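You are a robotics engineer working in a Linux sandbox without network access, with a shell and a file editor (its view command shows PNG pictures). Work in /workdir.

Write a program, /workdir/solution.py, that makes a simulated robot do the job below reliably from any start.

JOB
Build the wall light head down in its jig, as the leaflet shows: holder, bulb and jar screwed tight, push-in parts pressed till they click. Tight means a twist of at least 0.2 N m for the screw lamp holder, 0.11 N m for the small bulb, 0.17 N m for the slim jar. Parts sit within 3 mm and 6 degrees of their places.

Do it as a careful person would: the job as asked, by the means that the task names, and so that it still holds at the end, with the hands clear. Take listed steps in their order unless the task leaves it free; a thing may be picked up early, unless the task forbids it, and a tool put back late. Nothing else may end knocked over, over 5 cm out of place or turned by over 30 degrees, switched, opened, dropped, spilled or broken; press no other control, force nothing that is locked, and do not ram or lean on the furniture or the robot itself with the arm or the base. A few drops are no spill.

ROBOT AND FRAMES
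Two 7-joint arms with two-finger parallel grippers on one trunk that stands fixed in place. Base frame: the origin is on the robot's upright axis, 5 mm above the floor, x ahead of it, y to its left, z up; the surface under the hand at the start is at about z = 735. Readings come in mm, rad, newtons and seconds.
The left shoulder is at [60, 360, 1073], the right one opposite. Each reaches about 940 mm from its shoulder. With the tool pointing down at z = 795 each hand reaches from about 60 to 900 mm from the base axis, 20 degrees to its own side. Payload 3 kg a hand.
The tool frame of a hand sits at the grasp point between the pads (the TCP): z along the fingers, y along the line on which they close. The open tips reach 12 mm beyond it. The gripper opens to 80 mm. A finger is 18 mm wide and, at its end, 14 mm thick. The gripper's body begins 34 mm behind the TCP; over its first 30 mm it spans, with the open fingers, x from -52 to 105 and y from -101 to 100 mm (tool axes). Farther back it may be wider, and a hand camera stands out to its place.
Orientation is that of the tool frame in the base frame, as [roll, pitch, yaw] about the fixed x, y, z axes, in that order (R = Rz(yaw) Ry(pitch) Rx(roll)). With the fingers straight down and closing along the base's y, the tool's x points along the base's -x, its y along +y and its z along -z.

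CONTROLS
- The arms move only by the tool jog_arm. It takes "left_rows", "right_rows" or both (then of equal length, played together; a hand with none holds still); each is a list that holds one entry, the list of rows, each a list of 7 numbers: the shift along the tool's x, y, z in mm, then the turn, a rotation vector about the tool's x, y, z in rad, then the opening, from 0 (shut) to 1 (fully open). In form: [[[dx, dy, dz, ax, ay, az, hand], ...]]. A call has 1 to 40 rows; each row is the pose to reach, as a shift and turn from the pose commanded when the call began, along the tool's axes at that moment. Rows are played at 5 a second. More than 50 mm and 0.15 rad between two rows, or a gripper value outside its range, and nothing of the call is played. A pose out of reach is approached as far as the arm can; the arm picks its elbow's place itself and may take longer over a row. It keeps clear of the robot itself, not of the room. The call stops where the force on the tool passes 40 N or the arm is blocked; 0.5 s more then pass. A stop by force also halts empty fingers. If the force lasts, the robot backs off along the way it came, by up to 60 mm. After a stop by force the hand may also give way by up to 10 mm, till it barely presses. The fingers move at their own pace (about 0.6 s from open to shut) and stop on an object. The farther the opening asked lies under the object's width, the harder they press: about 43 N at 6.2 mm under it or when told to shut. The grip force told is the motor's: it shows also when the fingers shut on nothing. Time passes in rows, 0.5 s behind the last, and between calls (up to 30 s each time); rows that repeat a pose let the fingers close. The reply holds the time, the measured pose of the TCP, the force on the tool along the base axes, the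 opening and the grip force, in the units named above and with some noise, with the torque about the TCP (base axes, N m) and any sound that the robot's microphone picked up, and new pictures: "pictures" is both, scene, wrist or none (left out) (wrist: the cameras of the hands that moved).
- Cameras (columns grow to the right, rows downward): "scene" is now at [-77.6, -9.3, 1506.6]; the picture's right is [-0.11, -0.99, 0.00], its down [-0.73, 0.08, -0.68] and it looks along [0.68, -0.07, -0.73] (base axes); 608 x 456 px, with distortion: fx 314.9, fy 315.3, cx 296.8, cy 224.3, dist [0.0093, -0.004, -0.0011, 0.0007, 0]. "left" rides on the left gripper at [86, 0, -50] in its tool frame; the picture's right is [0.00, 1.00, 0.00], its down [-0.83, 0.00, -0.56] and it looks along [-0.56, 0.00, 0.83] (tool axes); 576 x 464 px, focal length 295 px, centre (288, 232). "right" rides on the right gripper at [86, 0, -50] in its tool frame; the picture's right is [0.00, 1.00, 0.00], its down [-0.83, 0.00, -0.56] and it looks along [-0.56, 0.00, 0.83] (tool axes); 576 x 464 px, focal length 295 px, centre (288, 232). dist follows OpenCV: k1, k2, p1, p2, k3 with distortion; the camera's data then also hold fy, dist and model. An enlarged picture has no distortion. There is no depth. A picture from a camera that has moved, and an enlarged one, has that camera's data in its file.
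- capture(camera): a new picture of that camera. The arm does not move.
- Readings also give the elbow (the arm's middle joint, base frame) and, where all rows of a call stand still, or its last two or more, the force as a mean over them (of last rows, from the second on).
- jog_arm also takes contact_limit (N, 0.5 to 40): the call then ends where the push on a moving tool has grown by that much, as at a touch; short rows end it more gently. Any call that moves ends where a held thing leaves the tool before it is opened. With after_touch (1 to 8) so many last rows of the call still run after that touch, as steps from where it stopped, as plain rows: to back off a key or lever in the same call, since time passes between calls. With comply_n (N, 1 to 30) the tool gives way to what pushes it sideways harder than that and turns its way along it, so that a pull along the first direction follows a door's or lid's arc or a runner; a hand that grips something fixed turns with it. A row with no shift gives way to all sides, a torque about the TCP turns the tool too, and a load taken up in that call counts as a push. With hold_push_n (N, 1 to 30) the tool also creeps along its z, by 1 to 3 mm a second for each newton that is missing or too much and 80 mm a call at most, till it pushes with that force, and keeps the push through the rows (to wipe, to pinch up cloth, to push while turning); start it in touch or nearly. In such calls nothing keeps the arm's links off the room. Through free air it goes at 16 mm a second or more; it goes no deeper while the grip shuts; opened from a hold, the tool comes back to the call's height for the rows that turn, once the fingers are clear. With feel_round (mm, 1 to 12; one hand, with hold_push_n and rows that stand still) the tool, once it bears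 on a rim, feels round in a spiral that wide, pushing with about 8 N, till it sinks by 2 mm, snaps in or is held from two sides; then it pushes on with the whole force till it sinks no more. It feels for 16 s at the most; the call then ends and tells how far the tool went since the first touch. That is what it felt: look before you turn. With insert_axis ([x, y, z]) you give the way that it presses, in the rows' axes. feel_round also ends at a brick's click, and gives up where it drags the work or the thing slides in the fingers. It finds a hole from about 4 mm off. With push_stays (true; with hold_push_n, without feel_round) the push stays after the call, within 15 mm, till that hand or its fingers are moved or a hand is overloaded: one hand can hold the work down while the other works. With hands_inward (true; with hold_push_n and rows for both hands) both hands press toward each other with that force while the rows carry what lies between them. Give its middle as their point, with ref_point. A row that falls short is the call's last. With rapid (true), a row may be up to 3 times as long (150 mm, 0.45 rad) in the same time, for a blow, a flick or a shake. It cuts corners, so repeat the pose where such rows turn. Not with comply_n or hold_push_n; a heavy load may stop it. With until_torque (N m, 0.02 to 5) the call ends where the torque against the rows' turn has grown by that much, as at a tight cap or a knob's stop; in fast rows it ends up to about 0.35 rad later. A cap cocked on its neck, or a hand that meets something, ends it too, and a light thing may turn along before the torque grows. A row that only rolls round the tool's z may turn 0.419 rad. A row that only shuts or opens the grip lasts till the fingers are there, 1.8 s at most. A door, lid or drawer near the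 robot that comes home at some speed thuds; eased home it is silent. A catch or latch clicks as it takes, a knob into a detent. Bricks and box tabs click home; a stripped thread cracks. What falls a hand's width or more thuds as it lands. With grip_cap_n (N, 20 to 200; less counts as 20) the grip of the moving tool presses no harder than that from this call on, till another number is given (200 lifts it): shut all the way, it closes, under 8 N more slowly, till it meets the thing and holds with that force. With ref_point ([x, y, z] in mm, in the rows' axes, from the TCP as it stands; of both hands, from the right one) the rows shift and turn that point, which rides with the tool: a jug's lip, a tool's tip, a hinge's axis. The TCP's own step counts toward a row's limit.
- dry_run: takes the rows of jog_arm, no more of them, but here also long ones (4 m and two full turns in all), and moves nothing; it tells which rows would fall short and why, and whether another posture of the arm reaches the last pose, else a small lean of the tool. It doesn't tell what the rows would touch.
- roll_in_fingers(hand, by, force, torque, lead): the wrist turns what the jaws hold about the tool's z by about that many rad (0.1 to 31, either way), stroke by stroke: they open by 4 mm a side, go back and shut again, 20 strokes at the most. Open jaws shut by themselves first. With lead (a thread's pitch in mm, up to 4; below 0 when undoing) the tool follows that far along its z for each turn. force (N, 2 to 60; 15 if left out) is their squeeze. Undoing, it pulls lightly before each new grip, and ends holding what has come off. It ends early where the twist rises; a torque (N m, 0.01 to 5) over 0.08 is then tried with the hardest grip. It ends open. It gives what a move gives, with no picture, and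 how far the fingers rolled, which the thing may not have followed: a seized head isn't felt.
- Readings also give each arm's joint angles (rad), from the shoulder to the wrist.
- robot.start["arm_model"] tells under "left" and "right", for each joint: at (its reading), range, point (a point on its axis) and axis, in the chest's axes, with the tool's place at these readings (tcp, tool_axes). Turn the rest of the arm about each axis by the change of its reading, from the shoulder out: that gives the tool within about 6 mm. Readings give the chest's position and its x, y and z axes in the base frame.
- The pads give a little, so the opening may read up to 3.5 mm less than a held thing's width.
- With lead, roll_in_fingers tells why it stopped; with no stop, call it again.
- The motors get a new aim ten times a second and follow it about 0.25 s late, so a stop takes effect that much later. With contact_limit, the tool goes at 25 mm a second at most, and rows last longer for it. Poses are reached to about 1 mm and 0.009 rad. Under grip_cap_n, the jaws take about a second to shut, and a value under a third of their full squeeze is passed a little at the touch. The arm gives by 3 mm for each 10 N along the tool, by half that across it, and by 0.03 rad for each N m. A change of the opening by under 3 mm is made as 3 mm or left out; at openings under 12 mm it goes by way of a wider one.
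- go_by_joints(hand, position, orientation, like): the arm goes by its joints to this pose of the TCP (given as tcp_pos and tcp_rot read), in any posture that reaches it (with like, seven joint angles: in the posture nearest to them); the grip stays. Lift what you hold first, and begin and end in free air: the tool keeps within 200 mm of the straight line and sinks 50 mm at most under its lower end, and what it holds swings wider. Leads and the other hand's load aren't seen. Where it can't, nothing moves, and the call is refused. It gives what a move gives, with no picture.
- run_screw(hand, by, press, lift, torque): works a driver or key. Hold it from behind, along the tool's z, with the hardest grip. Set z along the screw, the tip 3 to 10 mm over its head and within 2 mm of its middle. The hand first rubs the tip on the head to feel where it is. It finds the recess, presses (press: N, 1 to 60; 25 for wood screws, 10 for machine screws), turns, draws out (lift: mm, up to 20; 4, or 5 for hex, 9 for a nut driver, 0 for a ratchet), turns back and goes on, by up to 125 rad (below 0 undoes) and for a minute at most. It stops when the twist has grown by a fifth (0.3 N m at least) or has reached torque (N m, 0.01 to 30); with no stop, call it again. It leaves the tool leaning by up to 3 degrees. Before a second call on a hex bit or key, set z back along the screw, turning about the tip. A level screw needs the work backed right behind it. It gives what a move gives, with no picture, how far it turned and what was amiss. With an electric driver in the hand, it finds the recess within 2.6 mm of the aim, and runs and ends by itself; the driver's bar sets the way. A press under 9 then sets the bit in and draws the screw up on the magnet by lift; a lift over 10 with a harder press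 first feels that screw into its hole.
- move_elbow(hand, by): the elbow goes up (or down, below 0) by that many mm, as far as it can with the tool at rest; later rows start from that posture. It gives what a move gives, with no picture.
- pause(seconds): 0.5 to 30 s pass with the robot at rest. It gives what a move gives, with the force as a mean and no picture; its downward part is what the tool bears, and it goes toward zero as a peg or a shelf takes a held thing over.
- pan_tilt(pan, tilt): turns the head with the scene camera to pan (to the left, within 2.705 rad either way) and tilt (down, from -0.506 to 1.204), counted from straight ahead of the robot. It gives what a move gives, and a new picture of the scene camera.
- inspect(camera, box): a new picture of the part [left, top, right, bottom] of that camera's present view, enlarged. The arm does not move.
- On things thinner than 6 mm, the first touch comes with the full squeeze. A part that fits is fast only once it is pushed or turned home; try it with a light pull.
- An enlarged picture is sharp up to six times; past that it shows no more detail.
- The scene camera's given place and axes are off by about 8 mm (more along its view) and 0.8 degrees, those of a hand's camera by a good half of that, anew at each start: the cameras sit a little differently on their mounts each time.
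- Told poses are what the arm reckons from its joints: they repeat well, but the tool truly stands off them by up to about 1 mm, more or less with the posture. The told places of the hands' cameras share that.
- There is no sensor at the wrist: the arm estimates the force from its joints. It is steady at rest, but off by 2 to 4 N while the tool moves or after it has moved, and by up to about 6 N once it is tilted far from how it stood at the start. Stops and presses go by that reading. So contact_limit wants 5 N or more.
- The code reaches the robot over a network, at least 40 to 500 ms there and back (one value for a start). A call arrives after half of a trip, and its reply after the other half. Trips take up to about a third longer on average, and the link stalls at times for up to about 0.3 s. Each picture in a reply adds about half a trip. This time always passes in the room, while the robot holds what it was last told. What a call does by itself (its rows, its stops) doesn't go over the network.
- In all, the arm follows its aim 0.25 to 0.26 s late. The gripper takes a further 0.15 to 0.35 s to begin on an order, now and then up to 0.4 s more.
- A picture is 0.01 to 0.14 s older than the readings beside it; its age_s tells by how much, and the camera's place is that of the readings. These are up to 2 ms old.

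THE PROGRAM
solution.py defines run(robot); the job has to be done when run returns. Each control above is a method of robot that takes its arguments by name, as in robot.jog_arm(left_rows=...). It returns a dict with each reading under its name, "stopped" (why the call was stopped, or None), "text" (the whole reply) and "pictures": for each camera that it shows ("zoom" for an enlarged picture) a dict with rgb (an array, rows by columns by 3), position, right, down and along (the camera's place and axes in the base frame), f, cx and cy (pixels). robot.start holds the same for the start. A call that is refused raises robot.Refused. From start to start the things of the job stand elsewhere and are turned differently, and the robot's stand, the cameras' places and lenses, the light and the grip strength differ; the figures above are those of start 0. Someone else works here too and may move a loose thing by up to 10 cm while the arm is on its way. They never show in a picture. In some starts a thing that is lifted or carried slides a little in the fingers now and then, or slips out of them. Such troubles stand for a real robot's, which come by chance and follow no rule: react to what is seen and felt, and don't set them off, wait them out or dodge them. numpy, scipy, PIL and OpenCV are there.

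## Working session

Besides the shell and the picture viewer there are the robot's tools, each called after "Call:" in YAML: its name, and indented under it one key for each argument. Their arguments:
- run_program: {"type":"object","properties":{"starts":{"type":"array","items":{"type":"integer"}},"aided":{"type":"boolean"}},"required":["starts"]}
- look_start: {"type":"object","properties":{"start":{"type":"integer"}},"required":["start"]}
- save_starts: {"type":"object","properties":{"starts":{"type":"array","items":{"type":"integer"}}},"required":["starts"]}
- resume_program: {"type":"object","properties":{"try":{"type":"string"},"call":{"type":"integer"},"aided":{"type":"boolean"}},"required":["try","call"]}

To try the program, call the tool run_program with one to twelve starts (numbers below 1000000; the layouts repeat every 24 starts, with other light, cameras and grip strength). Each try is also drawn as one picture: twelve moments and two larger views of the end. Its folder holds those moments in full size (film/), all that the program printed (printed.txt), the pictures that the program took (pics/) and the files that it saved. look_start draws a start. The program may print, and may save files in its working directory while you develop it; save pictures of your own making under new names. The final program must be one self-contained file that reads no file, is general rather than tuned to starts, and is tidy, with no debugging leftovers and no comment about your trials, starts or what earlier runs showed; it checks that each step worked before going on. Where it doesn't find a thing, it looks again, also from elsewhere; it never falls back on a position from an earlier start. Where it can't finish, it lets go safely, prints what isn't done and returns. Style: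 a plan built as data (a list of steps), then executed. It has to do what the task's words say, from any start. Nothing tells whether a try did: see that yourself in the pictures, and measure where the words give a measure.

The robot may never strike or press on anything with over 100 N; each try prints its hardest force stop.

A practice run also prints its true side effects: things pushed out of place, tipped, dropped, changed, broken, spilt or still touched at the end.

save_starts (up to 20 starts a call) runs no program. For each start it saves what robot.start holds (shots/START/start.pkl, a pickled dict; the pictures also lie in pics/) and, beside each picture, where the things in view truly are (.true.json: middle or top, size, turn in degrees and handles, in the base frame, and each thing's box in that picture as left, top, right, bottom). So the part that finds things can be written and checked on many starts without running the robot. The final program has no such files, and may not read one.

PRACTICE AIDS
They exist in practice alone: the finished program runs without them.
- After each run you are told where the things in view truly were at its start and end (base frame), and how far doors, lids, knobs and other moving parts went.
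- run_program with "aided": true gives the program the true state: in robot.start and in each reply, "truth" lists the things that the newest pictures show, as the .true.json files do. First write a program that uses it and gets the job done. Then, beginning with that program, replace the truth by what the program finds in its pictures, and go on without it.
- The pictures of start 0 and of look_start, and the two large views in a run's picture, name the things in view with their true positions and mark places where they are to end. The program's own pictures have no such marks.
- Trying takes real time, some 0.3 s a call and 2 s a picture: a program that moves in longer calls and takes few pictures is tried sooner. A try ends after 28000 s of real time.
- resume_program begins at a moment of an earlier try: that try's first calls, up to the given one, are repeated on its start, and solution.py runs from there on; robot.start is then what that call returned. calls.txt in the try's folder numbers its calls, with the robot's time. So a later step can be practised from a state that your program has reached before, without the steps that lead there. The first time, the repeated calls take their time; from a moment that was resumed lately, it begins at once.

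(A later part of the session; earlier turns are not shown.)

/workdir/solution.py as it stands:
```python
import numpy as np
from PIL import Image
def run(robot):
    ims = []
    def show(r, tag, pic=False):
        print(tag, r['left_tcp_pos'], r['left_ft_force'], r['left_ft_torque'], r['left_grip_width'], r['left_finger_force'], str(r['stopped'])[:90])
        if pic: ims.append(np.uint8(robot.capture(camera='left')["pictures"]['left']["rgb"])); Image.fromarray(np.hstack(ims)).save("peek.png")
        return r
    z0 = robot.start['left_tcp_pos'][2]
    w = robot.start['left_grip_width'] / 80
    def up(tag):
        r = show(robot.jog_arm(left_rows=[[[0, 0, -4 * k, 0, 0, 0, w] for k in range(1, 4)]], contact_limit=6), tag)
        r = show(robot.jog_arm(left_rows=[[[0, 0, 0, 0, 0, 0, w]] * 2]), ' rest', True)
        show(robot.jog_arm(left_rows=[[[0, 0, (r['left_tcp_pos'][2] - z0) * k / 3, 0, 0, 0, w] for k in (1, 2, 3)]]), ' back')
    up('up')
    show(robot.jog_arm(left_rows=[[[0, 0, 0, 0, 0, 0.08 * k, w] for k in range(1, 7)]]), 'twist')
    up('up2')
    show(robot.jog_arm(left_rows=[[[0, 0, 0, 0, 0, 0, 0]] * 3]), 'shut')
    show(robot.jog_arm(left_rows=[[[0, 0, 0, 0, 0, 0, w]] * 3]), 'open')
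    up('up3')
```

View /workdir/v/pk.png

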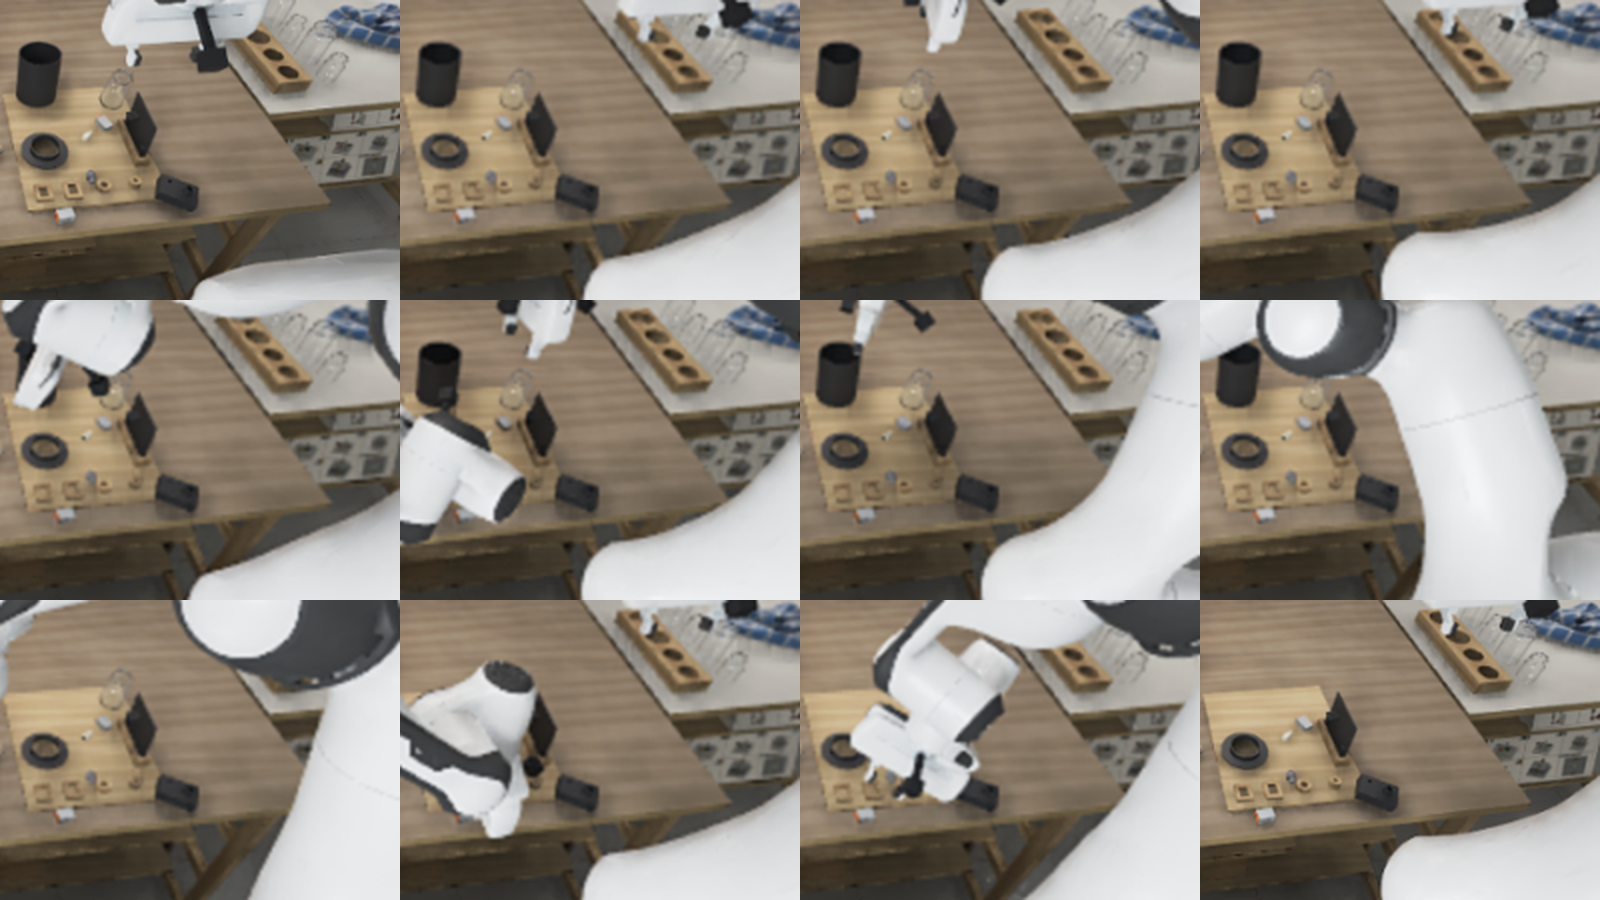

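```bash
cd /workdir && ls && wc -l src/*.py && cat mk.sh && ls runs | tail -20
```

```text
dev
ed.py
final_a.py
lg
mk.sh
pics
rd
runs
shots
solution.py
src
start0
tools_truth.py
tr
tx
v
   107 src/00_head.py
   241 src/10_shape.py
    84 src/20_parts.py
    26 src/25_plan.py
   189 src/30_fit.py
   215 src/35_search.py
    72 src/40_kin.py
   240 src/50_arm.py
   172 src/60_bench.py
   173 src/70_hands.py
   314 src/80_grasp.py
   451 src/90_build.py
  2284 total
#!/bin/bash
# mk.sh [LAST] [try step]  -> dev solution.py ; mk.sh final -> clean
cd /workdir
cat src/*.py > solution.py
[ "$1" = final ] && exit
echo "SAVE = True; SKIP = ${SKIP:-0}; LAST = ${1:-99}; RESUME = $([ -n "$2" ] && echo "('$2', $3)" || echo None)" >> solution.py
cat dev/hook.py >> solution.py
[ -n "$2" ] && python3 -c "import pickle;print('call',pickle.load(open('runs/$2/state$3.pkl','rb'))['calls'])"
python3 -c "import solution" && python3 -m pyflakes solution.py 2>/dev/null
true
030_start134
031_start119
031_start120
031_start121
031_start122
031_start123
031_start124
031_start125
031_start126
032_start120
033_start120
034_start120
035_start120
035_start126
035_start127
035_start128
035_start129
035_start150
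035_start174
036_start120
```

```bash
cd /workdir && cat src/90_build.py
```

```text
# ---------------------------------------------------------------- building

OTHER_POSTURE = leeway(0.7, 0.002)
UNMOVED, UNTURNED, SLID = leeway(0.3, 0.015), leeway(2, 0.015), leeway(4, 0.12)  # a part in the fingers
SEEN, CLEARLY_SEEN = 0.4, 0.55
NUDGES = [UPRIGHT] + [pose(1.2 * outward(bearing, 0)) for bearing in ALL_ROUND[::4]]
TWISTS = [turn(angle * DEG * Z) for angle in sorted(range(-40, 50, 5), key=abs) if angle]


def ball_round(thing):
    return thing.middle, thing.shape.radius + 12


class Builder:
    """Carries out the steps of the plan."""

    def __init__(self, robot):
        self.rig, self.bench = Rig(robot), Bench()
        self.hands = Hands(self.rig, self.bench)
        self.origin = None  # where the part in hand was taken from
        self.tidied = pose()  # where the jig stood when room was last made round it

    def home(self, step):
        """Where the part of a step is to end: on its host, and turned as the jig is unless the host sets that."""
        hosts = [thing.place for thing in self.bench.stack if thing.name == step.host]
        host = hosts[0] if hosts else self.home(next(other for other in PLAN if other.part == step.host))
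        home = host @ shift(*step.at)
        return home @ turn(heading(inv(home) @ self.bench.jig.place) * Z) if step.host == "hood" else home

    def aim(self, step, part, offset=(0, 0, 0)):
        """The pose at home, or at an offset from there, that is nearest to how the part is turned now."""
        home = self.home(step) @ shift(*offset)
        spin = heading(inv(home) @ part.place)
        return home @ turn((spin if part.shape.round else spin - wrap(spin, SYMMETRY.get(part.name, 2 * PI))) * Z)

    def planner(self, step, part, foresight=False):
        """With foresight, the planner reckons with the stack as it will stand when the step's turn comes."""
        earlier = PLAN[len(self.bench.stack) - 1:PLAN.index(step)] if foresight else []
        coming = [Thing(other.part, SHAPES[other.part], self.home(other)) for other in earlier]
        return Planner(self.hands, part, self.home(step), step, self.bench.besides(part) + coming)

    def measure(self, part, views, guesses=(), play=LOOSE, stack=()):
        """Fits a part, and the stack if given, to close-ups; returns the share of its outline found.

        The result holds for the hand that took the last view, in the posture that it had then.
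        """
        others, scores = [thing for thing in self.bench.things if thing is not part], []
        free = {view.slack: SLACK if view.slack is views[-1].slack else OTHER_POSTURE for view in views}
        if part.name == "hood":  # its small square foot shows too little of how it is turned
            play = np.append(play[:5], 0.001)
        for place in [part.place, *guesses]:
            guess = part.at(place)
            share, = fit(views, [guess], {**free, guess: play}, others, (5, 3.5, 2.5, 1.7, 1.2, 0.8))
            scores.append(((share + orange_found(views, guess)) * (1 if scores else 1.03), guess.place))
            for slack in free:
                slack.place = pose()
        part.place, free[part] = max(scores, key=lambda entry: entry[0])[1], play
        for first, thing in enumerate(stack):
            if thing.name == "jig":
                free[tuple(stack)] = leeway(1.5, 0.01, 0.7, 0.001)
            elif thing.name in ("hood", "pipe"):
                free[tuple(stack[first:])] = leeway(0.6, 0.01, 0.1, 0.003)
        share, *of_stack = fit(views, [part, *stack], free, others, (2.5, 1.7, 1.2, 0.8, 0.6))
        if 0 < max(of_stack, default=0) < SEEN:
            raise Shifted("the jig is no longer where it was")
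        return share

    def study(self, part):
        """Looks at a loose part closely from three sides; tells whether it is there."""
        arm = self.hands.nearer(part.middle)
        self.hands.park(arm.other)
        arm.opening = WIDEST
        for board in self.bench.named("left board") if part.name == "hood" else ():
            part.place = part.place @ turn(heading(inv(part.place) @ board.place) * Z)
        share = self.measure(part, self.hands.close_ups(arm, part, 3), twins(part))
        if part.name in TWO_ENDED and part.place[2, 2] < 0:
            part.place = part.place @ turn_about(part.shape.middle, PI * X)
        if part.shape.round:
            part.place = part.place @ turn(np.arctan2(part.place[2, 1], part.place[2, 0]) * Z)
        return share > SEEN

    def loose(self, name):
        return [thing for thing in self.bench.named(name) if thing not in self.bench.stack]

    def look_for(self, step, part):
        """Looks for a part round the place where it was last, and on the way to its home."""
        self.bench.things.remove(part)
        clues = self.hands.look_round(part.middle)
        hints = [self.home(step) @ shift(z=z) for z in np.linspace(0, step.entry, 4)]
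        if clues:
            self.bench.find(part.name, clues, part.middle, (200, 200), True, hints)

    def look_for_jig(self):
        for arm in self.rig.arms:
            if arm.held:
                arm.play(divide(arm.aim, shift(z=50) @ arm.aim, 12))
                self.hands.park(arm)
        clues = self.hands.look_round(self.bench.jig.middle)
        if clues:
            self.bench.find_stack(clues)

    def locate(self, step, rank):
        """A loose part for a step, freshly measured; of two, the one that ranks first."""
        surveys = 0
        for _ in range(6):
            if not self.loose(step.part) and surveys < 2:
                surveys += 1
                self.bench.map_again(self.hands.survey(), step.part)
            parts = self.loose(step.part)
            if len(parts) > 1:
                parts.sort(key=rank)
            if parts and self.study(parts[0]):
                return parts[0]
            if parts:
                self.look_for(step, parts[0])
        raise Stuck(f"the {step.part} was not found")

    def take(self, arm, part, grasp, opening, skew=UPRIGHT, views=()):
        """Closes a hand on a part, after a last look at it."""
        arm.opening = min(max(opening + 10, 45), WIDEST)
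        ready = part.place @ grasp.tool @ skew @ shift(z=-READY)
        self.hands.travel(arm, ready)
        play = leeway(2, 0.05) if views else leeway(1.5, 0.03, 0.4, 0.01)
        if self.measure(part, [*views, *arm.close_ups(ball_round(part))], play=play) < 0.8 * SEEN:
            raise Trouble(f"the {part.name} is no longer where it was")
        arm.opening, goal = opening, part.place @ grasp.tool @ skew
        arm.creep(goal @ shift(z=-24), goal[:3, 2])
        if arm.probe(goal) < 4:
            if self.rig.state["stopped"]:
                arm.line(arm.aim @ shift(z=-2))
            arm.grip(0)
            if max(grasp.width - 5, 0.8) < arm.width < grasp.width + 2.5:
                part.place = goal @ inv(grasp.tool)
                arm.held, arm.held_width = part, grasp.width
                return
            arm.grip(opening)
        arm.line(ready, 12)
        raise Trouble(f"the fingers did not close on the {part.name} as they should")

    def pick_up(self, way, part):
        arm, self.origin = way.arm, part.place
        self.take(arm, part, *way.detail)
        arm.line(shift(z=READY) @ arm.aim if part.place[2, 2] > 0.98 else arm.aim @ shift(z=-READY), 9)

    def push_aside(self, way, part):
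        arm = way.arm
        arm.grip(0)
        self.hands.travel(arm, way.tool @ shift(z=-READY))
        if arm.probe(way.tool) < 4:
            short = arm.probe(pose(way.detail) @ way.tool, force=10)
            part.place = pose(max(SHOVE - short, 0) * unit(way.detail)) @ part.place
        arm.line(pose(-4 * unit(way.detail)) @ arm.aim @ shift(z=-READY), 9)

    def let_go(self, arm, spare, back):
        """Opens the fingers a little and draws the hand back by the given shift."""
        arm.held = None
        arm.grip(max(arm.held_width + spare, arm.width))
        arm.play(divide(arm.aim, pose(back) @ arm.aim, 12))

    def measure_held(self, arm, views, stack=()):
        """Finds how a part sits in a hand; it counts as turned only where views from two sides clearly show that."""
        part, expected = arm.held, arm.held.place

        def share_with(play):
            share, part.place = self.measure(part, views, [], play), expected
            return share

        sides = {view.slack for view in views if len(view.contour(part, stack, 60)[0]) > 7}
        play = UNMOVED if len(sides) < 2 else SLID if share_with(SLID) > 1.05 * share_with(UNTURNED) else UNTURNED
        if self.measure(part, views, [], play, stack) > CLEARLY_SEEN:
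            return
        middle = apply(arm.pose, 6 * Z)
        guesses = [change @ expected for axis in arm.pose[:3, :3].T for size in (-2, -1, 1, 2)
                   for change in (turn_about(middle, 0.25 * size * axis), pose(5 * size * axis))]
        if self.measure(part, views, guesses, SLID, stack) < 0.8 * SEEN:
            part.place = expected
            raise Trouble(f"the {part.name} does not show in the hand")

    def pass_on(self, way):
        """Gives a part to the other hand, which takes it as the step needs."""
        giver, taker, part = way.arm, way.arm.other, way.arm.held
        self.hands.travel(giver, way.tool)
        taker.opening = WIDEST
        views = self.hands.close_ups(taker, part, 1, giver.close_ups(ball_round(part)))
        planned = giver.hold
        self.measure_held(giver, views)
        if np.less(gap(planned, giver.hold), (2.2, 0.06)).all():
            self.take(taker, part, way.detail, way.detail.width + 2 * min(way.detail.spare, 6), views=views)
            self.let_go(giver, 8, -60 * giver.aim[:3, 2])

    def lay_down(self, way):
        self.hands.travel(way.arm, shift(z=25) @ way.tool)
        way.arm.probe(shift(z=-1) @ way.tool, force=6)
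        self.let_go(way.arm, 10, -50 * way.tool[:3, 2])

    def balls(self, part):
        foot = max(part.shape.high[:2] - part.shape.low[:2]) / 2
        return (apply(part.place, part.shape.middle * (1, 1, 0.3)), foot + 18), (part.middle, part.shape.radius + 50)

    def line_up(self, step, arm, offset):
        """Brings the held part to an offset from its home, as both cameras show it."""
        part = arm.held
        for _ in range(4):
            views = arm.other.close_ups(*self.balls(part)) + arm.close_ups(*self.balls(part))
            self.measure_held(arm, views, self.bench.stack)
            goal = self.aim(step, part, offset)
            if np.less(gap(part.place, goal), (2.5, 0.04)).all():
                return
            arm.line(goal @ arm.hold, 8)

    def lower(self, step, arm, early):
        """Lowers the held part gently; where it catches, tries again close by. Tells whether it met its seat."""
        aim, height = self.aim(step, arm.held), step.entry
        deep_enough = max(step.bite, 2, early + min((step.entry - early) / 8, 2))
        for nudge in NUDGES + TWISTS * (step.part == "hood"):
            goal = aim @ nudge @ arm.hold
            arm.creep(shift(z=height + 0.5) @ goal, -Z)
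            for force in (7, 9, 9, 9, 9):
                arm.probe(shift(z=early - 0.7 if early else -3) @ goal, force)
                before, height = height, self.offset(step, arm.held)[2, 3]
                if height < deep_enough:
                    return height > -2.2 or self.rig.fastened
                if force > 7 and height > before - 0.7:
                    break
        return False

    def insert(self, way, step):
        """Lines the held part up over its home, lowers it, and fastens it if the grasp allows that."""
        arm, part, early = way.arm, way.arm.held, way.detail
        self.hands.travel(arm, pose(self.home(step)[:3, :3] @ step.via[0] + 10 * Z) @ way.tool)
        foot = part.shape.points[part.shape.points[:, 2] < 12]
        arm.other.opening = WIDEST
        self.hands.watch(arm.other, apply(part.place, np.vstack([foot, foot - 14 * Z])), [arm.eye],
                         arm.body(way.tool) + arm.body(shift(z=60) @ arm.pose))
        self.line_up(step, arm, step.via[0])
        above = arm.aim
        for offset in step.via[1:]:
            arm.probe(self.aim(step, part, offset) @ arm.hold)
            self.line_up(step, arm, offset)
        if not self.lower(step, arm, early):
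            arm.line(above, 8)
            raise Trouble(f"the {part.name} did not find its seat")
        self.bench.stack.append(part)
        arm.held = None
        if step.torque and arm.pose[2, 2] < -0.995:
            self.screw(step, arm)
        elif step.bite and not step.torque and not early:
            self.press(step, arm)
        self.let_go(arm, 4, -50 * arm.aim[:3, 2])

    def offset(self, step, part):
        return inv(self.aim(step, part)) @ part.place

    def is_within(self, step, part, height, angle):
        """Whether a part is on the way into its home, and off it by no more than that."""
        offset = self.offset(step, part)
        return norm(offset[:2, 3]) < 3.5 and abs(offset[2, 3]) < height and norm(rotvec(offset)) < angle

    def press(self, step, arm):
        """Presses ever harder till the part clicks."""
        for force in (15, 24, 33):
            if not self.rig.fastened:
                arm.probe(shift(z=-force - step.bite) @ arm.aim, force, 2)

    def roll(self, arm, **options):
        reply = self.rig.call("roll_in_fingers", hand=arm.name, **options)
        arm.opening = arm.width
        return reply.get("fingers rolled", 0)

    def screw(self, step, arm):
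        """Turns a part till it is tight, with a twist well over the least one.

        A part that is tight too soon has jammed on its thread, and is undone and started afresh.
        """
        self.hands.park(arm.other)
        rolled = 0
        for _ in range(8):
            if self.rig.fastened:
                self.roll(arm, by=-6, force=40, torque=2 * step.torque, lead=-step.lead)
                arm.grip(0)
                arm.probe(shift(z=-step.entry) @ arm.aim)
                self.rig.fastened, rolled = False, 0
            rolled += self.roll(arm, by=30, force=20, torque=1.35 * step.torque, lead=step.lead)
            if self.rig.fastened and rolled > 2.5:
                return
        self.rig.fastened = False

    def screw_home(self, way, step, part):
        self.take(way.arm, part, way.detail, way.detail.width + 8)
        way.arm.held = None
        self.screw(step, way.arm)
        self.let_go(way.arm, 4, 50 * Z)

    def press_home(self, way, step):
        arm = way.arm
        arm.grip(way.detail.width)
        self.hands.travel(arm, shift(z=12) @ way.tool)
        arm.probe(shift(z=-step.entry) @ way.tool)
        self.press(step, arm)
        arm.play(divide(arm.aim, shift(z=30) @ way.tool, 12))

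    def is_home(self, step, part):
        """Looks from two sides whether a part in the stack sits where it should."""
        part.place, views = self.aim(step, part), []
        for arm in sorted(self.rig.arms, key=lambda arm: norm(arm.eye - part.middle)):
            arm.opening = WIDEST
            self.hands.watch(arm, apply(part.place, part.shape.points), [view.camera[:3, 3] for view in views])
            views += arm.close_ups(*self.balls(part))
        guesses = [part.place @ shift(z=z) for z in np.arange(6, step.entry + 6, 8)]
        share = self.measure(part, views, guesses, leeway(2, 0.05, 4, 0.03), self.bench.stack[:-1])
        if share < 0.8 * SEEN:
            self.bench.stack.remove(part)
            raise Trouble(f"the {part.name} does not show in its place")
        seated = self.is_within(step, part, 3 if self.rig.fastened and not step.torque else 2.2, 0.085)
        if seated and self.rig.fastened:
            part.place = self.aim(step, part)
        return seated

    def attempt(self, act, way, *details):
        """Acts in a way, if there is one; a way that goes wrong is shunned afterwards."""
        if np.isinf(way.cost):
            return False
        try:
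            act(way, *details)
        except Trouble:
            way.arm.shunned.append(way.tool)
            raise
        return True

    def put_away(self, step, arm):
        """Lays a held part on a free spot, or else back where it came from."""
        way = self.planner(step, arm.held, True).put_down(arm, Grasp(arm.hold, arm.held_width))
        return self.attempt(self.lay_down, cheapest([way, Way(200, arm, self.origin @ arm.hold, None)]))

    def advance(self, step, count):
        """Does the next thing that a step needs, after which the stack holds count things; tells when all is done."""
        arm = next((arm for arm in self.rig.arms if arm.held), None)
        if arm:
            planner, grasp = self.planner(step, arm.held), Grasp(arm.hold, arm.held_width)
            acted = (self.attempt(self.insert, planner.delivery(arm, grasp), step)
                     or self.attempt(self.pass_on, planner.hand_over(arm, grasp)) or self.put_away(step, arm))
        elif len(self.bench.stack) < count:
            part = self.locate(step, lambda part: self.planner(step, part).best_pick().cost)
            if self.is_within(step, part, step.entry - 1, 0.15):
                self.bench.stack.append(part)
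                return False
            planner = self.planner(step, part)
            acted = (self.attempt(self.pick_up, planner.best_pick(), part)
                     or self.attempt(self.push_aside, planner.shove(), part))
        else:
            part = self.bench.stack[-1]
            if self.is_home(step, part) and (self.rig.fastened or not step.bite):
                return True
            planner = self.planner(step, part)
            if step.torque:
                straight = [grasp for grasp in GRASPS[part.name] if grasp.tool[2, 2] < -0.999]
                acted = self.attempt(self.screw_home, planner.finishing(straight), step, part)
            else:
                acted = self.attempt(self.press_home, planner.finishing(PRESSES[part.name]), step)
        if not acted:
            raise Trouble(f"no hand can get at the {step.part}")
        return False

    def recover(self, step, trouble, count):
        """Looks for what has moved or fallen, and lays down a part that keeps giving trouble, to take it anew."""
        if isinstance(trouble, Shifted):
            self.look_for_jig()
        for arm in self.rig.arms:
            if arm.held and isinstance(trouble, Dropped):
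                part, arm.held = arm.held, None
                self.look_for(step, part)
            elif arm.held and count % 4 == 0:
                self.put_away(step, arm)

    def persist(self, step, advance):
        """Calls advance till it tells that all is done, and recovers from what goes wrong in between."""
        self.rig.fastened, trouble, count = False, None, 0
        for arm in self.rig.arms:
            arm.shunned = []
        for _ in range(30):
            try:
                if trouble:
                    self.recover(step, trouble, count)
                trouble = None
                self.hands.ease_arms()
                if advance():
                    return
            except MISHAPS as new:
                trouble, count = new, count + 1
                if count > 10 or isinstance(trouble, Stuck):
                    raise
        raise Stuck(f"the {step.part} does not go home")

    def carry_out(self, step):
        count = len(self.bench.stack) + 1
        self.persist(step, lambda: self.advance(step, count))

    def is_safe(self, step, part):
        """Whether a part can wait where it is: it won't roll off an edge, and the stack won't hem it in."""
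        if self.bench.teeters(part):
            return False
        return (norm((part.middle - self.bench.jig.middle)[:2]) > 170
                or self.planner(step, part, True).best_pick().cost <= self.planner(step, part).best_pick().cost + 4)

    def make_safe(self, step):
        """Does the next thing to move a part to a safe spot; tells when it is there."""
        arm = next((arm for arm in self.rig.arms if arm.held), None)
        if arm:
            return self.put_away(step, arm)
        part = self.locate(step, lambda part: self.is_safe(step, part))
        return self.is_safe(step, part) or not self.attempt(self.pick_up, self.planner(step, part).best_pick(), part)

    def look_about(self):
        """Maps the table; starts afresh where the overviews do not agree on the jig's place."""
        for needed in (0.58, 0.52, 0.45):
            clues = self.hands.survey() if self.hands.find_jig() else []
            if clues and self.bench.pin_down_jig(clues, needed):
                self.bench.map_out(clues)
                return
        raise Stuck("the jig was not found")

    def tidy_up(self):
        """Moves the parts that cannot wait where they are, once for each place of the jig."""
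        if gap(self.tidied, self.bench.jig.place)[0] < 15:
            return
        self.tidied = self.bench.jig.place
        for step in PLAN:
            if not all(self.is_safe(step, part) for part in self.loose(step.part)):
                self.persist(step, lambda: self.make_safe(step))


def run(robot):
    builder, steps = Builder(robot), list(PLAN)
    try:
        builder.look_about()
        while steps:
            builder.tidy_up()
            builder.carry_out(steps[0])
            del steps[0]
        print("The wall light is built.")
    except MISHAPS as trouble:
        print(f"Stopped: {trouble}. Not done: {', '.join(step.part for step in steps)}.")
    for arm in builder.rig.arms:
        try:
            if arm.held:
                builder.put_away(steps[0], arm)
            builder.hands.park(arm)
        except MISHAPS as trouble:
            print(f"The {arm.name} hand is not clear: {trouble}.")
```

```bash
cd /workdir && cat src/00_head.py src/25_plan.py src/50_arm.py
```

```text
"""Builds the wall light head down in its jig, in the order of the leaflet.

Lengths are in mm, angles in rad, and a pose is a 4 x 4 matrix in the base frame.
"""
import itertools
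from collections import namedtuple
from contextlib import suppress

import cv2
import numpy as np
from scipy.spatial import ConvexHull
from scipy.spatial.transform import Rotation

cv2.setNumThreads(1)

PI = np.pi
DEG = PI / 180
X, Y, Z = np.eye(3)


class Trouble(Exception):
    """A step did not work out as it was tried."""


class Dropped(Trouble):
    """A part is no longer in the hand."""


class Shifted(Trouble):
    """The jig no longer stands where it did."""


class Stuck(Trouble):
    """Trying again would not help."""


MISHAPS = (Trouble, ValueError, LookupError, cv2.error)  # the others come of pictures that show too little


# ---------------------------------------------------------------- poses

def unit(v):
    v = np.asarray(v, float)
    return v / np.maximum(np.linalg.norm(v, axis=-1, keepdims=True), 1e-12)


def norm(v):
    return float(np.linalg.norm(v))


def pose(position=(0, 0, 0), axes=None):
    out = np.eye(4)
    out[:3, 3] = position
    if axes is not None:
        out[:3, :3] = axes[:3, :3]
    return out


def shift(x=0.0, y=0.0, z=0.0):
    return pose((x, y, z))


def turn(vector):
    return pose(axes=cv2.Rodrigues(np.asarray(vector, float))[0])


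def turn_about(point, vector):
    return pose(point) @ turn(vector) @ pose(-np.asarray(point))


def rotvec(frame):
    return Rotation.from_matrix(frame[..., :3, :3]).as_rotvec()


def swing(a, b):
    """The shortest rotation vector that takes direction a to direction b."""
    axis = np.cross(a, b)
    return unit(axis) * np.arctan2(norm(axis), np.dot(a, b))


def inv(frame):
    return pose(-frame[:3, :3].T @ frame[:3, 3], frame[:3, :3].T)


def apply(frame, points):
    return np.asarray(points, float) @ frame[:3, :3].T + frame[:3, 3]


def gap(a, b):
    """Distance and angle between two poses."""
    return norm(a[:3, 3] - b[:3, 3]), norm(rotvec(inv(a) @ b))


def between(a, b, share):
    axes = a @ turn(share * rotvec(inv(a) @ b))
    return pose(a[:3, 3] + share * (b[:3, 3] - a[:3, 3]), axes)


def heading(frame):
    return np.arctan2(frame[1, 0], frame[0, 0])


def wrap(angle, period=2 * PI):
    return (angle + period / 2) % period - period / 2


DOWN = turn(PI * Y)


# ---------------------------------------------------------------- the plan

# The part goes to the point at of its host. It is lined up at each of the offsets via on the way there, engages at
# the height entry, may be let go to slide the last fall by itself, and is pushed or screwed home over the last bite.
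Step = namedtuple("Step", "part host at via entry fall bite torque lead", defaults=[0, 0, 0, 0])
PLAN = [
    Step("hood", "jig", (0, 0, 18.3), [(0, 0, 78), (0, 0, 47)], 17.7),
    Step("disc", "hood", (0, 0, 52), [(0, 0, 107)], 98, fall=50),
    Step("spacer", "hood", (0, 0, 72), [(0, 0, 86)], 78, fall=6),
    Step("disc", "hood", (0, 0, 116), [(0, 0, 43)], 34, fall=3),
    Step("lid", "hood", (0, 0, 136), [(0, 0, 22)], 14, fall=3),
    Step("holder", "hood", (0, 0, 139), [(0, 0, 20)], 11, bite=10, torque=0.2, lead=1.5),
    Step("sleeve", "holder", (0, 0, 0), [(0, 0, 45)], 37, fall=28),
    Step("pipe", "hood", (0, 0, 52), [(0, 0, 130), (0, 0, 80)], 70, fall=10),
    Step("connector", "pipe", (68.5, 15, 22), [(5, 0, 22)], 10, fall=6, bite=4),
    Step("connector", "pipe", (68.5, -15, 22), [(5, 0, 22)], 10, fall=10, bite=4),
    Step("cover", "pipe", (69.4, 0, 34), [(16, 0, 33), (0, 0, 27)], 6, fall=3, bite=4),
    Step("grommet", "cover", (0, -14, 30), [(0, 0, 18)], 10, bite=6),
    Step("plate", "pipe", (83.3, 0, 0), [(3, 0, 68), (3, 0, 45)], 37, fall=3),
    Step("pin", "plate", (-3, 19, 53), [(0, 0, 23)], 15, fall=9, bite=8),
    Step("bulb", "holder", (0, 0, 18), [(0, 0, 27)], 19, bite=12, torque=0.11, lead=2.8),
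    Step("jar", "lid", (0, 0, 3), [(0, 0, 88), (0, 0, 32)], 12, bite=10, torque=0.17, lead=3),
    Step("collar", "pipe", (0, 0, 103), [(0, 0, 86)], 72, fall=28, bite=6),
]


# ---------------------------------------------------------------- the arms

PALM = Shape(Block(WHITE, (-22, 22), (-101, 101), (-64, -34)), Block(WHITE, (-32, 32), (-103, 103), (-108, -64)),
             Block(BLACK, (-53, -22), (-16, 16), (-80, -42)), Block(BLACK, (70, 106), (-22, 22), (-82, -38)),
             Block(BLACK, (30, 95), (-20, 20), (-115, -78)),
             Lathe(WHITE, [(0, -260), (48, -260), (48, -108), (0, -108)]), step=5)
FINGER = Shape(Block(BLACK, (-9, 9), (0, 14), (-6, 12)), Block(WHITE, (-10.5, 10.5), (3, 20), (-18, -6)),
               Block(WHITE, (-10.5, 10.5), (6, 26), (-34, -18)), step=2)
OCTAGON = np.array([(0, -1), (0.42, -1), (1, -0.42), (1, 0.42), (0.42, 1), (0, 1)])
BALL, BERTH = (Shape(Lathe(WHITE, radius * OCTAGON), step=radius / 4.7) for radius in (66, 100))
WIDEST = 80.0
ROW_SHIFT, ROW_TURN, ROW_DROP = 45.0, 0.14, 18.0


def divide(start, goal, step=ROW_SHIFT, angle=ROW_TURN):
    """Evenly spaced poses on the straight way from start to goal."""
    count = int(np.ceil(max(np.divide(gap(start, goal), (step, angle)).max(), 1)))
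    return [between(start, goal, (k + 1) / count) for k in range(count)]


def paced(poses, pace):
    """As few rows as trace the way through the poses, at a share of the greatest speed and slower on the way down."""
    fine = [step for a, b in zip(poses, poses[1:]) for step in divide(a, b, 4, 0.02)]
    rows = [poses[0]]
    for here, ahead in zip(fine, fine[1:]):
        if np.greater([*gap(rows[-1], ahead), (rows[-1] - ahead)[2, 3]], (pace * ROW_SHIFT, ROW_TURN, ROW_DROP)).any():
            rows.append(here)
    return rows[1:] + fine[-1:] * 2


def joined(first, second, axis):
    """Two pictures side by side, with the brighter one dimmed to match at the seam."""
    gain = np.median((np.take(first, -1, axis) + 1.0) / (np.take(second, 0, axis) + 1.0), axis=0)
    return np.concatenate([first * np.minimum(1 / gain, 1), second * np.minimum(gain, 1)], axis=axis)


def hand_at(tool, width):
    aside = shift(y=width / 2)
    return [Thing("finger", FINGER, tool @ aside), Thing("finger", FINGER, tool @ turn(PI * Z) @ aside),
            Thing("palm", PALM, tool)]


class Rig:
    """The robot with its newest readings; fastened is set when a part is heard to click or felt to be tight."""

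    def __init__(self, robot):
        self.robot, self.state = robot, dict(robot.start)
        self.left, self.right = self.arms = Arm(self, "left", 1), Arm(self, "right", -1)
        self.left.other, self.right.other = self.right, self.left
        self.fastened = False

    def call(self, control, **arguments):
        holds = [arm.hold if arm.held else None for arm in self.arms]
        try:
            reply = getattr(self.robot, control)(**arguments)
            self.state.update(reply)
        except self.robot.Refused as refusal:
            raise Trouble(f"{control} was refused: {refusal}") from refusal
        finally:
            for arm, hold in zip(self.arms, holds):
                if f"{arm.name}_rows" in arguments or arguments.get("hand") == arm.name:
                    arm.take_note(hold)
        self.fastened |= any(sign in reply["text"] for sign in ("snap", "click", "rose to the torque asked"))
        for arm in self.arms:
            told = f"({arm.name} hand): the held thing left" in reply["text"]
            if arm.held and (told or arm.width < max(arm.held_width - 9, 0.8)):
                raise Dropped(f"the {arm.held.name} slipped out of the {arm.name} hand")
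        return reply


class Arm:
    """One arm with its gripper and its camera."""

    def __init__(self, rig, name, side):
        self.rig, self.name, self.side = rig, name, side
        chest = pose(rig.state["chest position"], Rotation.from_matrix(np.array(rig.state["chest axes"]).T).as_matrix())
        self.chain = Chain(rig.state["arm_model"][name], chest)
        self.opening, self.other, self.mount = WIDEST, None, Offset()
        self.aim, self.held, self.held_width = self.pose, None, 0.0
        self.shunned = []  # tool poses at which the present step went wrong
        self.first = View(rig.state["pictures"][name], self.mount, Offset(), [])
        self.told = inv(self.pose) @ self.first.told

    def read(self, key):
        return np.array(self.rig.state[f"{self.name}_{key}"], float)

    @property
    def pose(self):
        return pose(self.read("tcp_pos"), Rotation.from_euler("xyz", self.read("tcp_rot")).as_matrix())

    @property
    def joints(self):
        return self.read("joint angles")

    @property
    def twist(self):
        return abs(self.joints[2])

    @property
    def width(self):
        return float(self.read("grip_width"))

    @property
    def eye(self):
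        return (self.pose @ self.told)[:3, 3]

    @property
    def hold(self):
        """The tool's pose in the frame of the thing that it holds."""
        return inv(self.held.place) @ self.pose

    def links(self, tool, joints, ball=BALL):
        """Balls that cover the arm from its foot to the hand."""
        (own,), (points,), (axes,) = self.chain.forward(joints)
        upper = [*np.linspace(points[1] - 200 * Z, points[1], 3), *np.linspace(points[1], points[3], 4)[1:-1]]
        lower = [*np.linspace(points[3], points[5], 6)[:-1], points[5] + 45 * axes[5], points[5] - 45 * axes[5],
                 apply(own, -245 * Z)]
        return [Thing("arm", ball, pose(middle)) for middle in [*upper, *lower + (tool - own)[:3, 3]]]

    def ground(self):
        """What the other arm has to keep off: this one, with a wide berth round its elbow and forearm."""
        return self.body() + self.links(self.pose, self.joints, BERTH)[4:]

    def body(self, tool=None, joints=None):
        """The forearm, the hand and what it holds: as they stand, or with the tool at the given pose."""
        tool, joints = self.pose if tool is None else tool, self.joints if joints is None else joints
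        carried = [self.held.at(tool @ inv(self.hold))] if self.held else []
        return hand_at(tool, max(self.width, self.opening)) + carried + self.links(tool, joints)

    def crosses(self, tool, joints):
        """Whether the arm would lie over or under the other one."""
        own, other = (np.array([part.middle[:2] for part in parts]) for parts in
                      (self.body(tool, joints), self.other.links(self.other.pose, self.other.joints)))
        return np.linalg.norm(own[:, None] - other, axis=2).min() < 150

    def aimed(self, eye, bearing, tilt):
        """The tool pose that puts the camera at eye, facing the bearing; tilt makes it look more steeply down."""
        axes = turn(bearing * Z) @ turn(tilt * Y) @ DOWN
        return pose(eye - axes[:3, :3] @ self.told[:3, 3], axes)

    def rows(self, poses):
        steps = [inv(self.aim) @ goal for goal in poses]
        return {f"{self.name}_rows": [[[*step[:3, 3].tolist(), *rotvec(step).tolist(), float(self.opening / WIDEST)]
                                       for step in steps]]}

    def would_meet(self, poses):
        """Whether the robot itself is in the way."""
        return "would meet" in self.rig.robot.dry_run(**self.rows(poses[:40]))["text"]

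    def play(self, poses, **options):
        """Moves through the poses; returns the last reply."""
        for first in range(0, len(poses), 40):
            batch = poses[first:first + 40]
            rows, self.aim = self.rows(batch), batch[-1]
            reply = self.rig.call("jog_arm", **rows, **options)
            if reply["stopped"]:
                break
        return reply

    def take_note(self, hold):
        """After a call: reckons what pose is commanded, which the joints' friction hides, and where the load is."""
        close = np.less(gap(self.aim, self.pose), (1.6, 0.015)).all()
        self.aim = between(self.pose, self.aim, 0.65 * close)
        if self.held:
            self.held.place = self.pose @ inv(hold)

    def follow(self, poses, **options):
        reply = self.play(poses, **options)
        if reply["stopped"] or (np.array(gap(self.pose, poses[-1])) > (15, 0.1)).any():
            raise Trouble(f"the {self.name} hand fell short: {reply['stopped']}")

    def line(self, goal, step=20):
        self.follow(divide(self.aim, goal, step))

    def creep(self, goal, way):
        """Comes up to goal along a direction, in ever shorter legs till the tool is well on that line."""
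        for back in (2.5, 1.2, 0.5, 0):
            self.line(pose(-back * way) @ goal, 10)
            if norm(np.cross((goal - self.pose)[:3, 3], way)) < 0.4 or self.read("ft_force") @ way < -8:
                break

    def probe(self, goal, force=7, step=4):
        """Moves towards goal till something is touched; returns how far it still is."""
        self.play(divide(self.aim, goal, step), contact_limit=force)
        return gap(self.pose, goal)[0]

    def grip(self, opening):
        self.opening = min(opening, WIDEST)
        self.play([self.aim] * 3)

    def raise_elbow(self):
        """Brings the elbow back over the line from shoulder to wrist if it has swung aside."""
        shoulder, elbow, wrist = self.chain.forward(self.joints)[1][0, 1::2]
        if abs((elbow - shoulder) @ unit(np.cross(Z, wrist - shoulder))) > 70:
            self.rig.call("move_elbow", hand=self.name, by=100)

    def untwist(self):
        """Turns the upper arm back if it has rolled far about itself; the empty hand needs free air for that."""
        if self.twist > 0.9 and not self.held:
            (posture,), _ = self.chain.solve(self.pose)
            with suppress(Trouble):
                self.rig.call("go_by_joints", hand=self.name, position=self.read("tcp_pos").tolist(),
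                              orientation=self.read("tcp_rot").tolist(), like=posture.tolist())

    def sweep(self, goal, joints):
        """Poses and postures on a straight line to a goal and its posture, turning the way that the joints allow."""
        count = max(gap(self.pose, goal)[0] / 25, np.abs(joints - self.joints).max() / 0.2)
        shares = np.linspace(0, 1, int(count) + 2)[:, None]
        postures = self.joints + shares * (joints - self.joints)
        poses = self.chain.forward(postures)[0]
        poses[:, :3, 3] = self.pose[:3, 3] + shares * (goal - self.pose)[:3, 3]
        poses[0], poses[-1] = self.pose, goal
        return poses, postures

    def view(self, picture, slack):
        hands = [piece for arm in self.rig.arms for piece in hand_at(arm.pose, arm.width)]
        return View(picture, self.mount, slack, hands)

    def enlarge(self, box):
        return self.rig.call("inspect", camera=self.name, box=[int(edge) for edge in box])["pictures"]["zoom"]

    def overview(self):
        """All that the camera sees, put together from four enlarged quarters."""
        half = self.first.size // 2
        tiles = [[self.enlarge([*half * (i, j), *half * (i + 1, j + 1)]) for i in (0, 1)] for j in (0, 1)]
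        upper, lower = (joined(left["rgb"], right["rgb"], 1) for left, right in tiles)
        return self.view({**tiles[0][0], "rgb": joined(upper, lower, 0)}, Offset())

    def close_ups(self, *balls):
        """Enlarged pictures of those balls, each a middle and a radius, that lie in the camera's field."""
        views, slack, size = [], Offset(), self.first.size
        for point, radius in balls:
            local = apply(inv(self.pose @ self.told @ self.mount.place), point)
            half = size * np.clip(self.first.f * radius * norm(local) / max(local[2], 1) ** 2 / size[1], 1 / 11.5, 0.5)
            if local[2] > 20 and self.first.inside(self.first.pixels(local), -half[1] / 2):
                middle = np.clip(self.first.pixels(local), half, size - half)
                views.append(self.view(self.enlarge([*middle - half, *middle + half]), slack))
        return views
```

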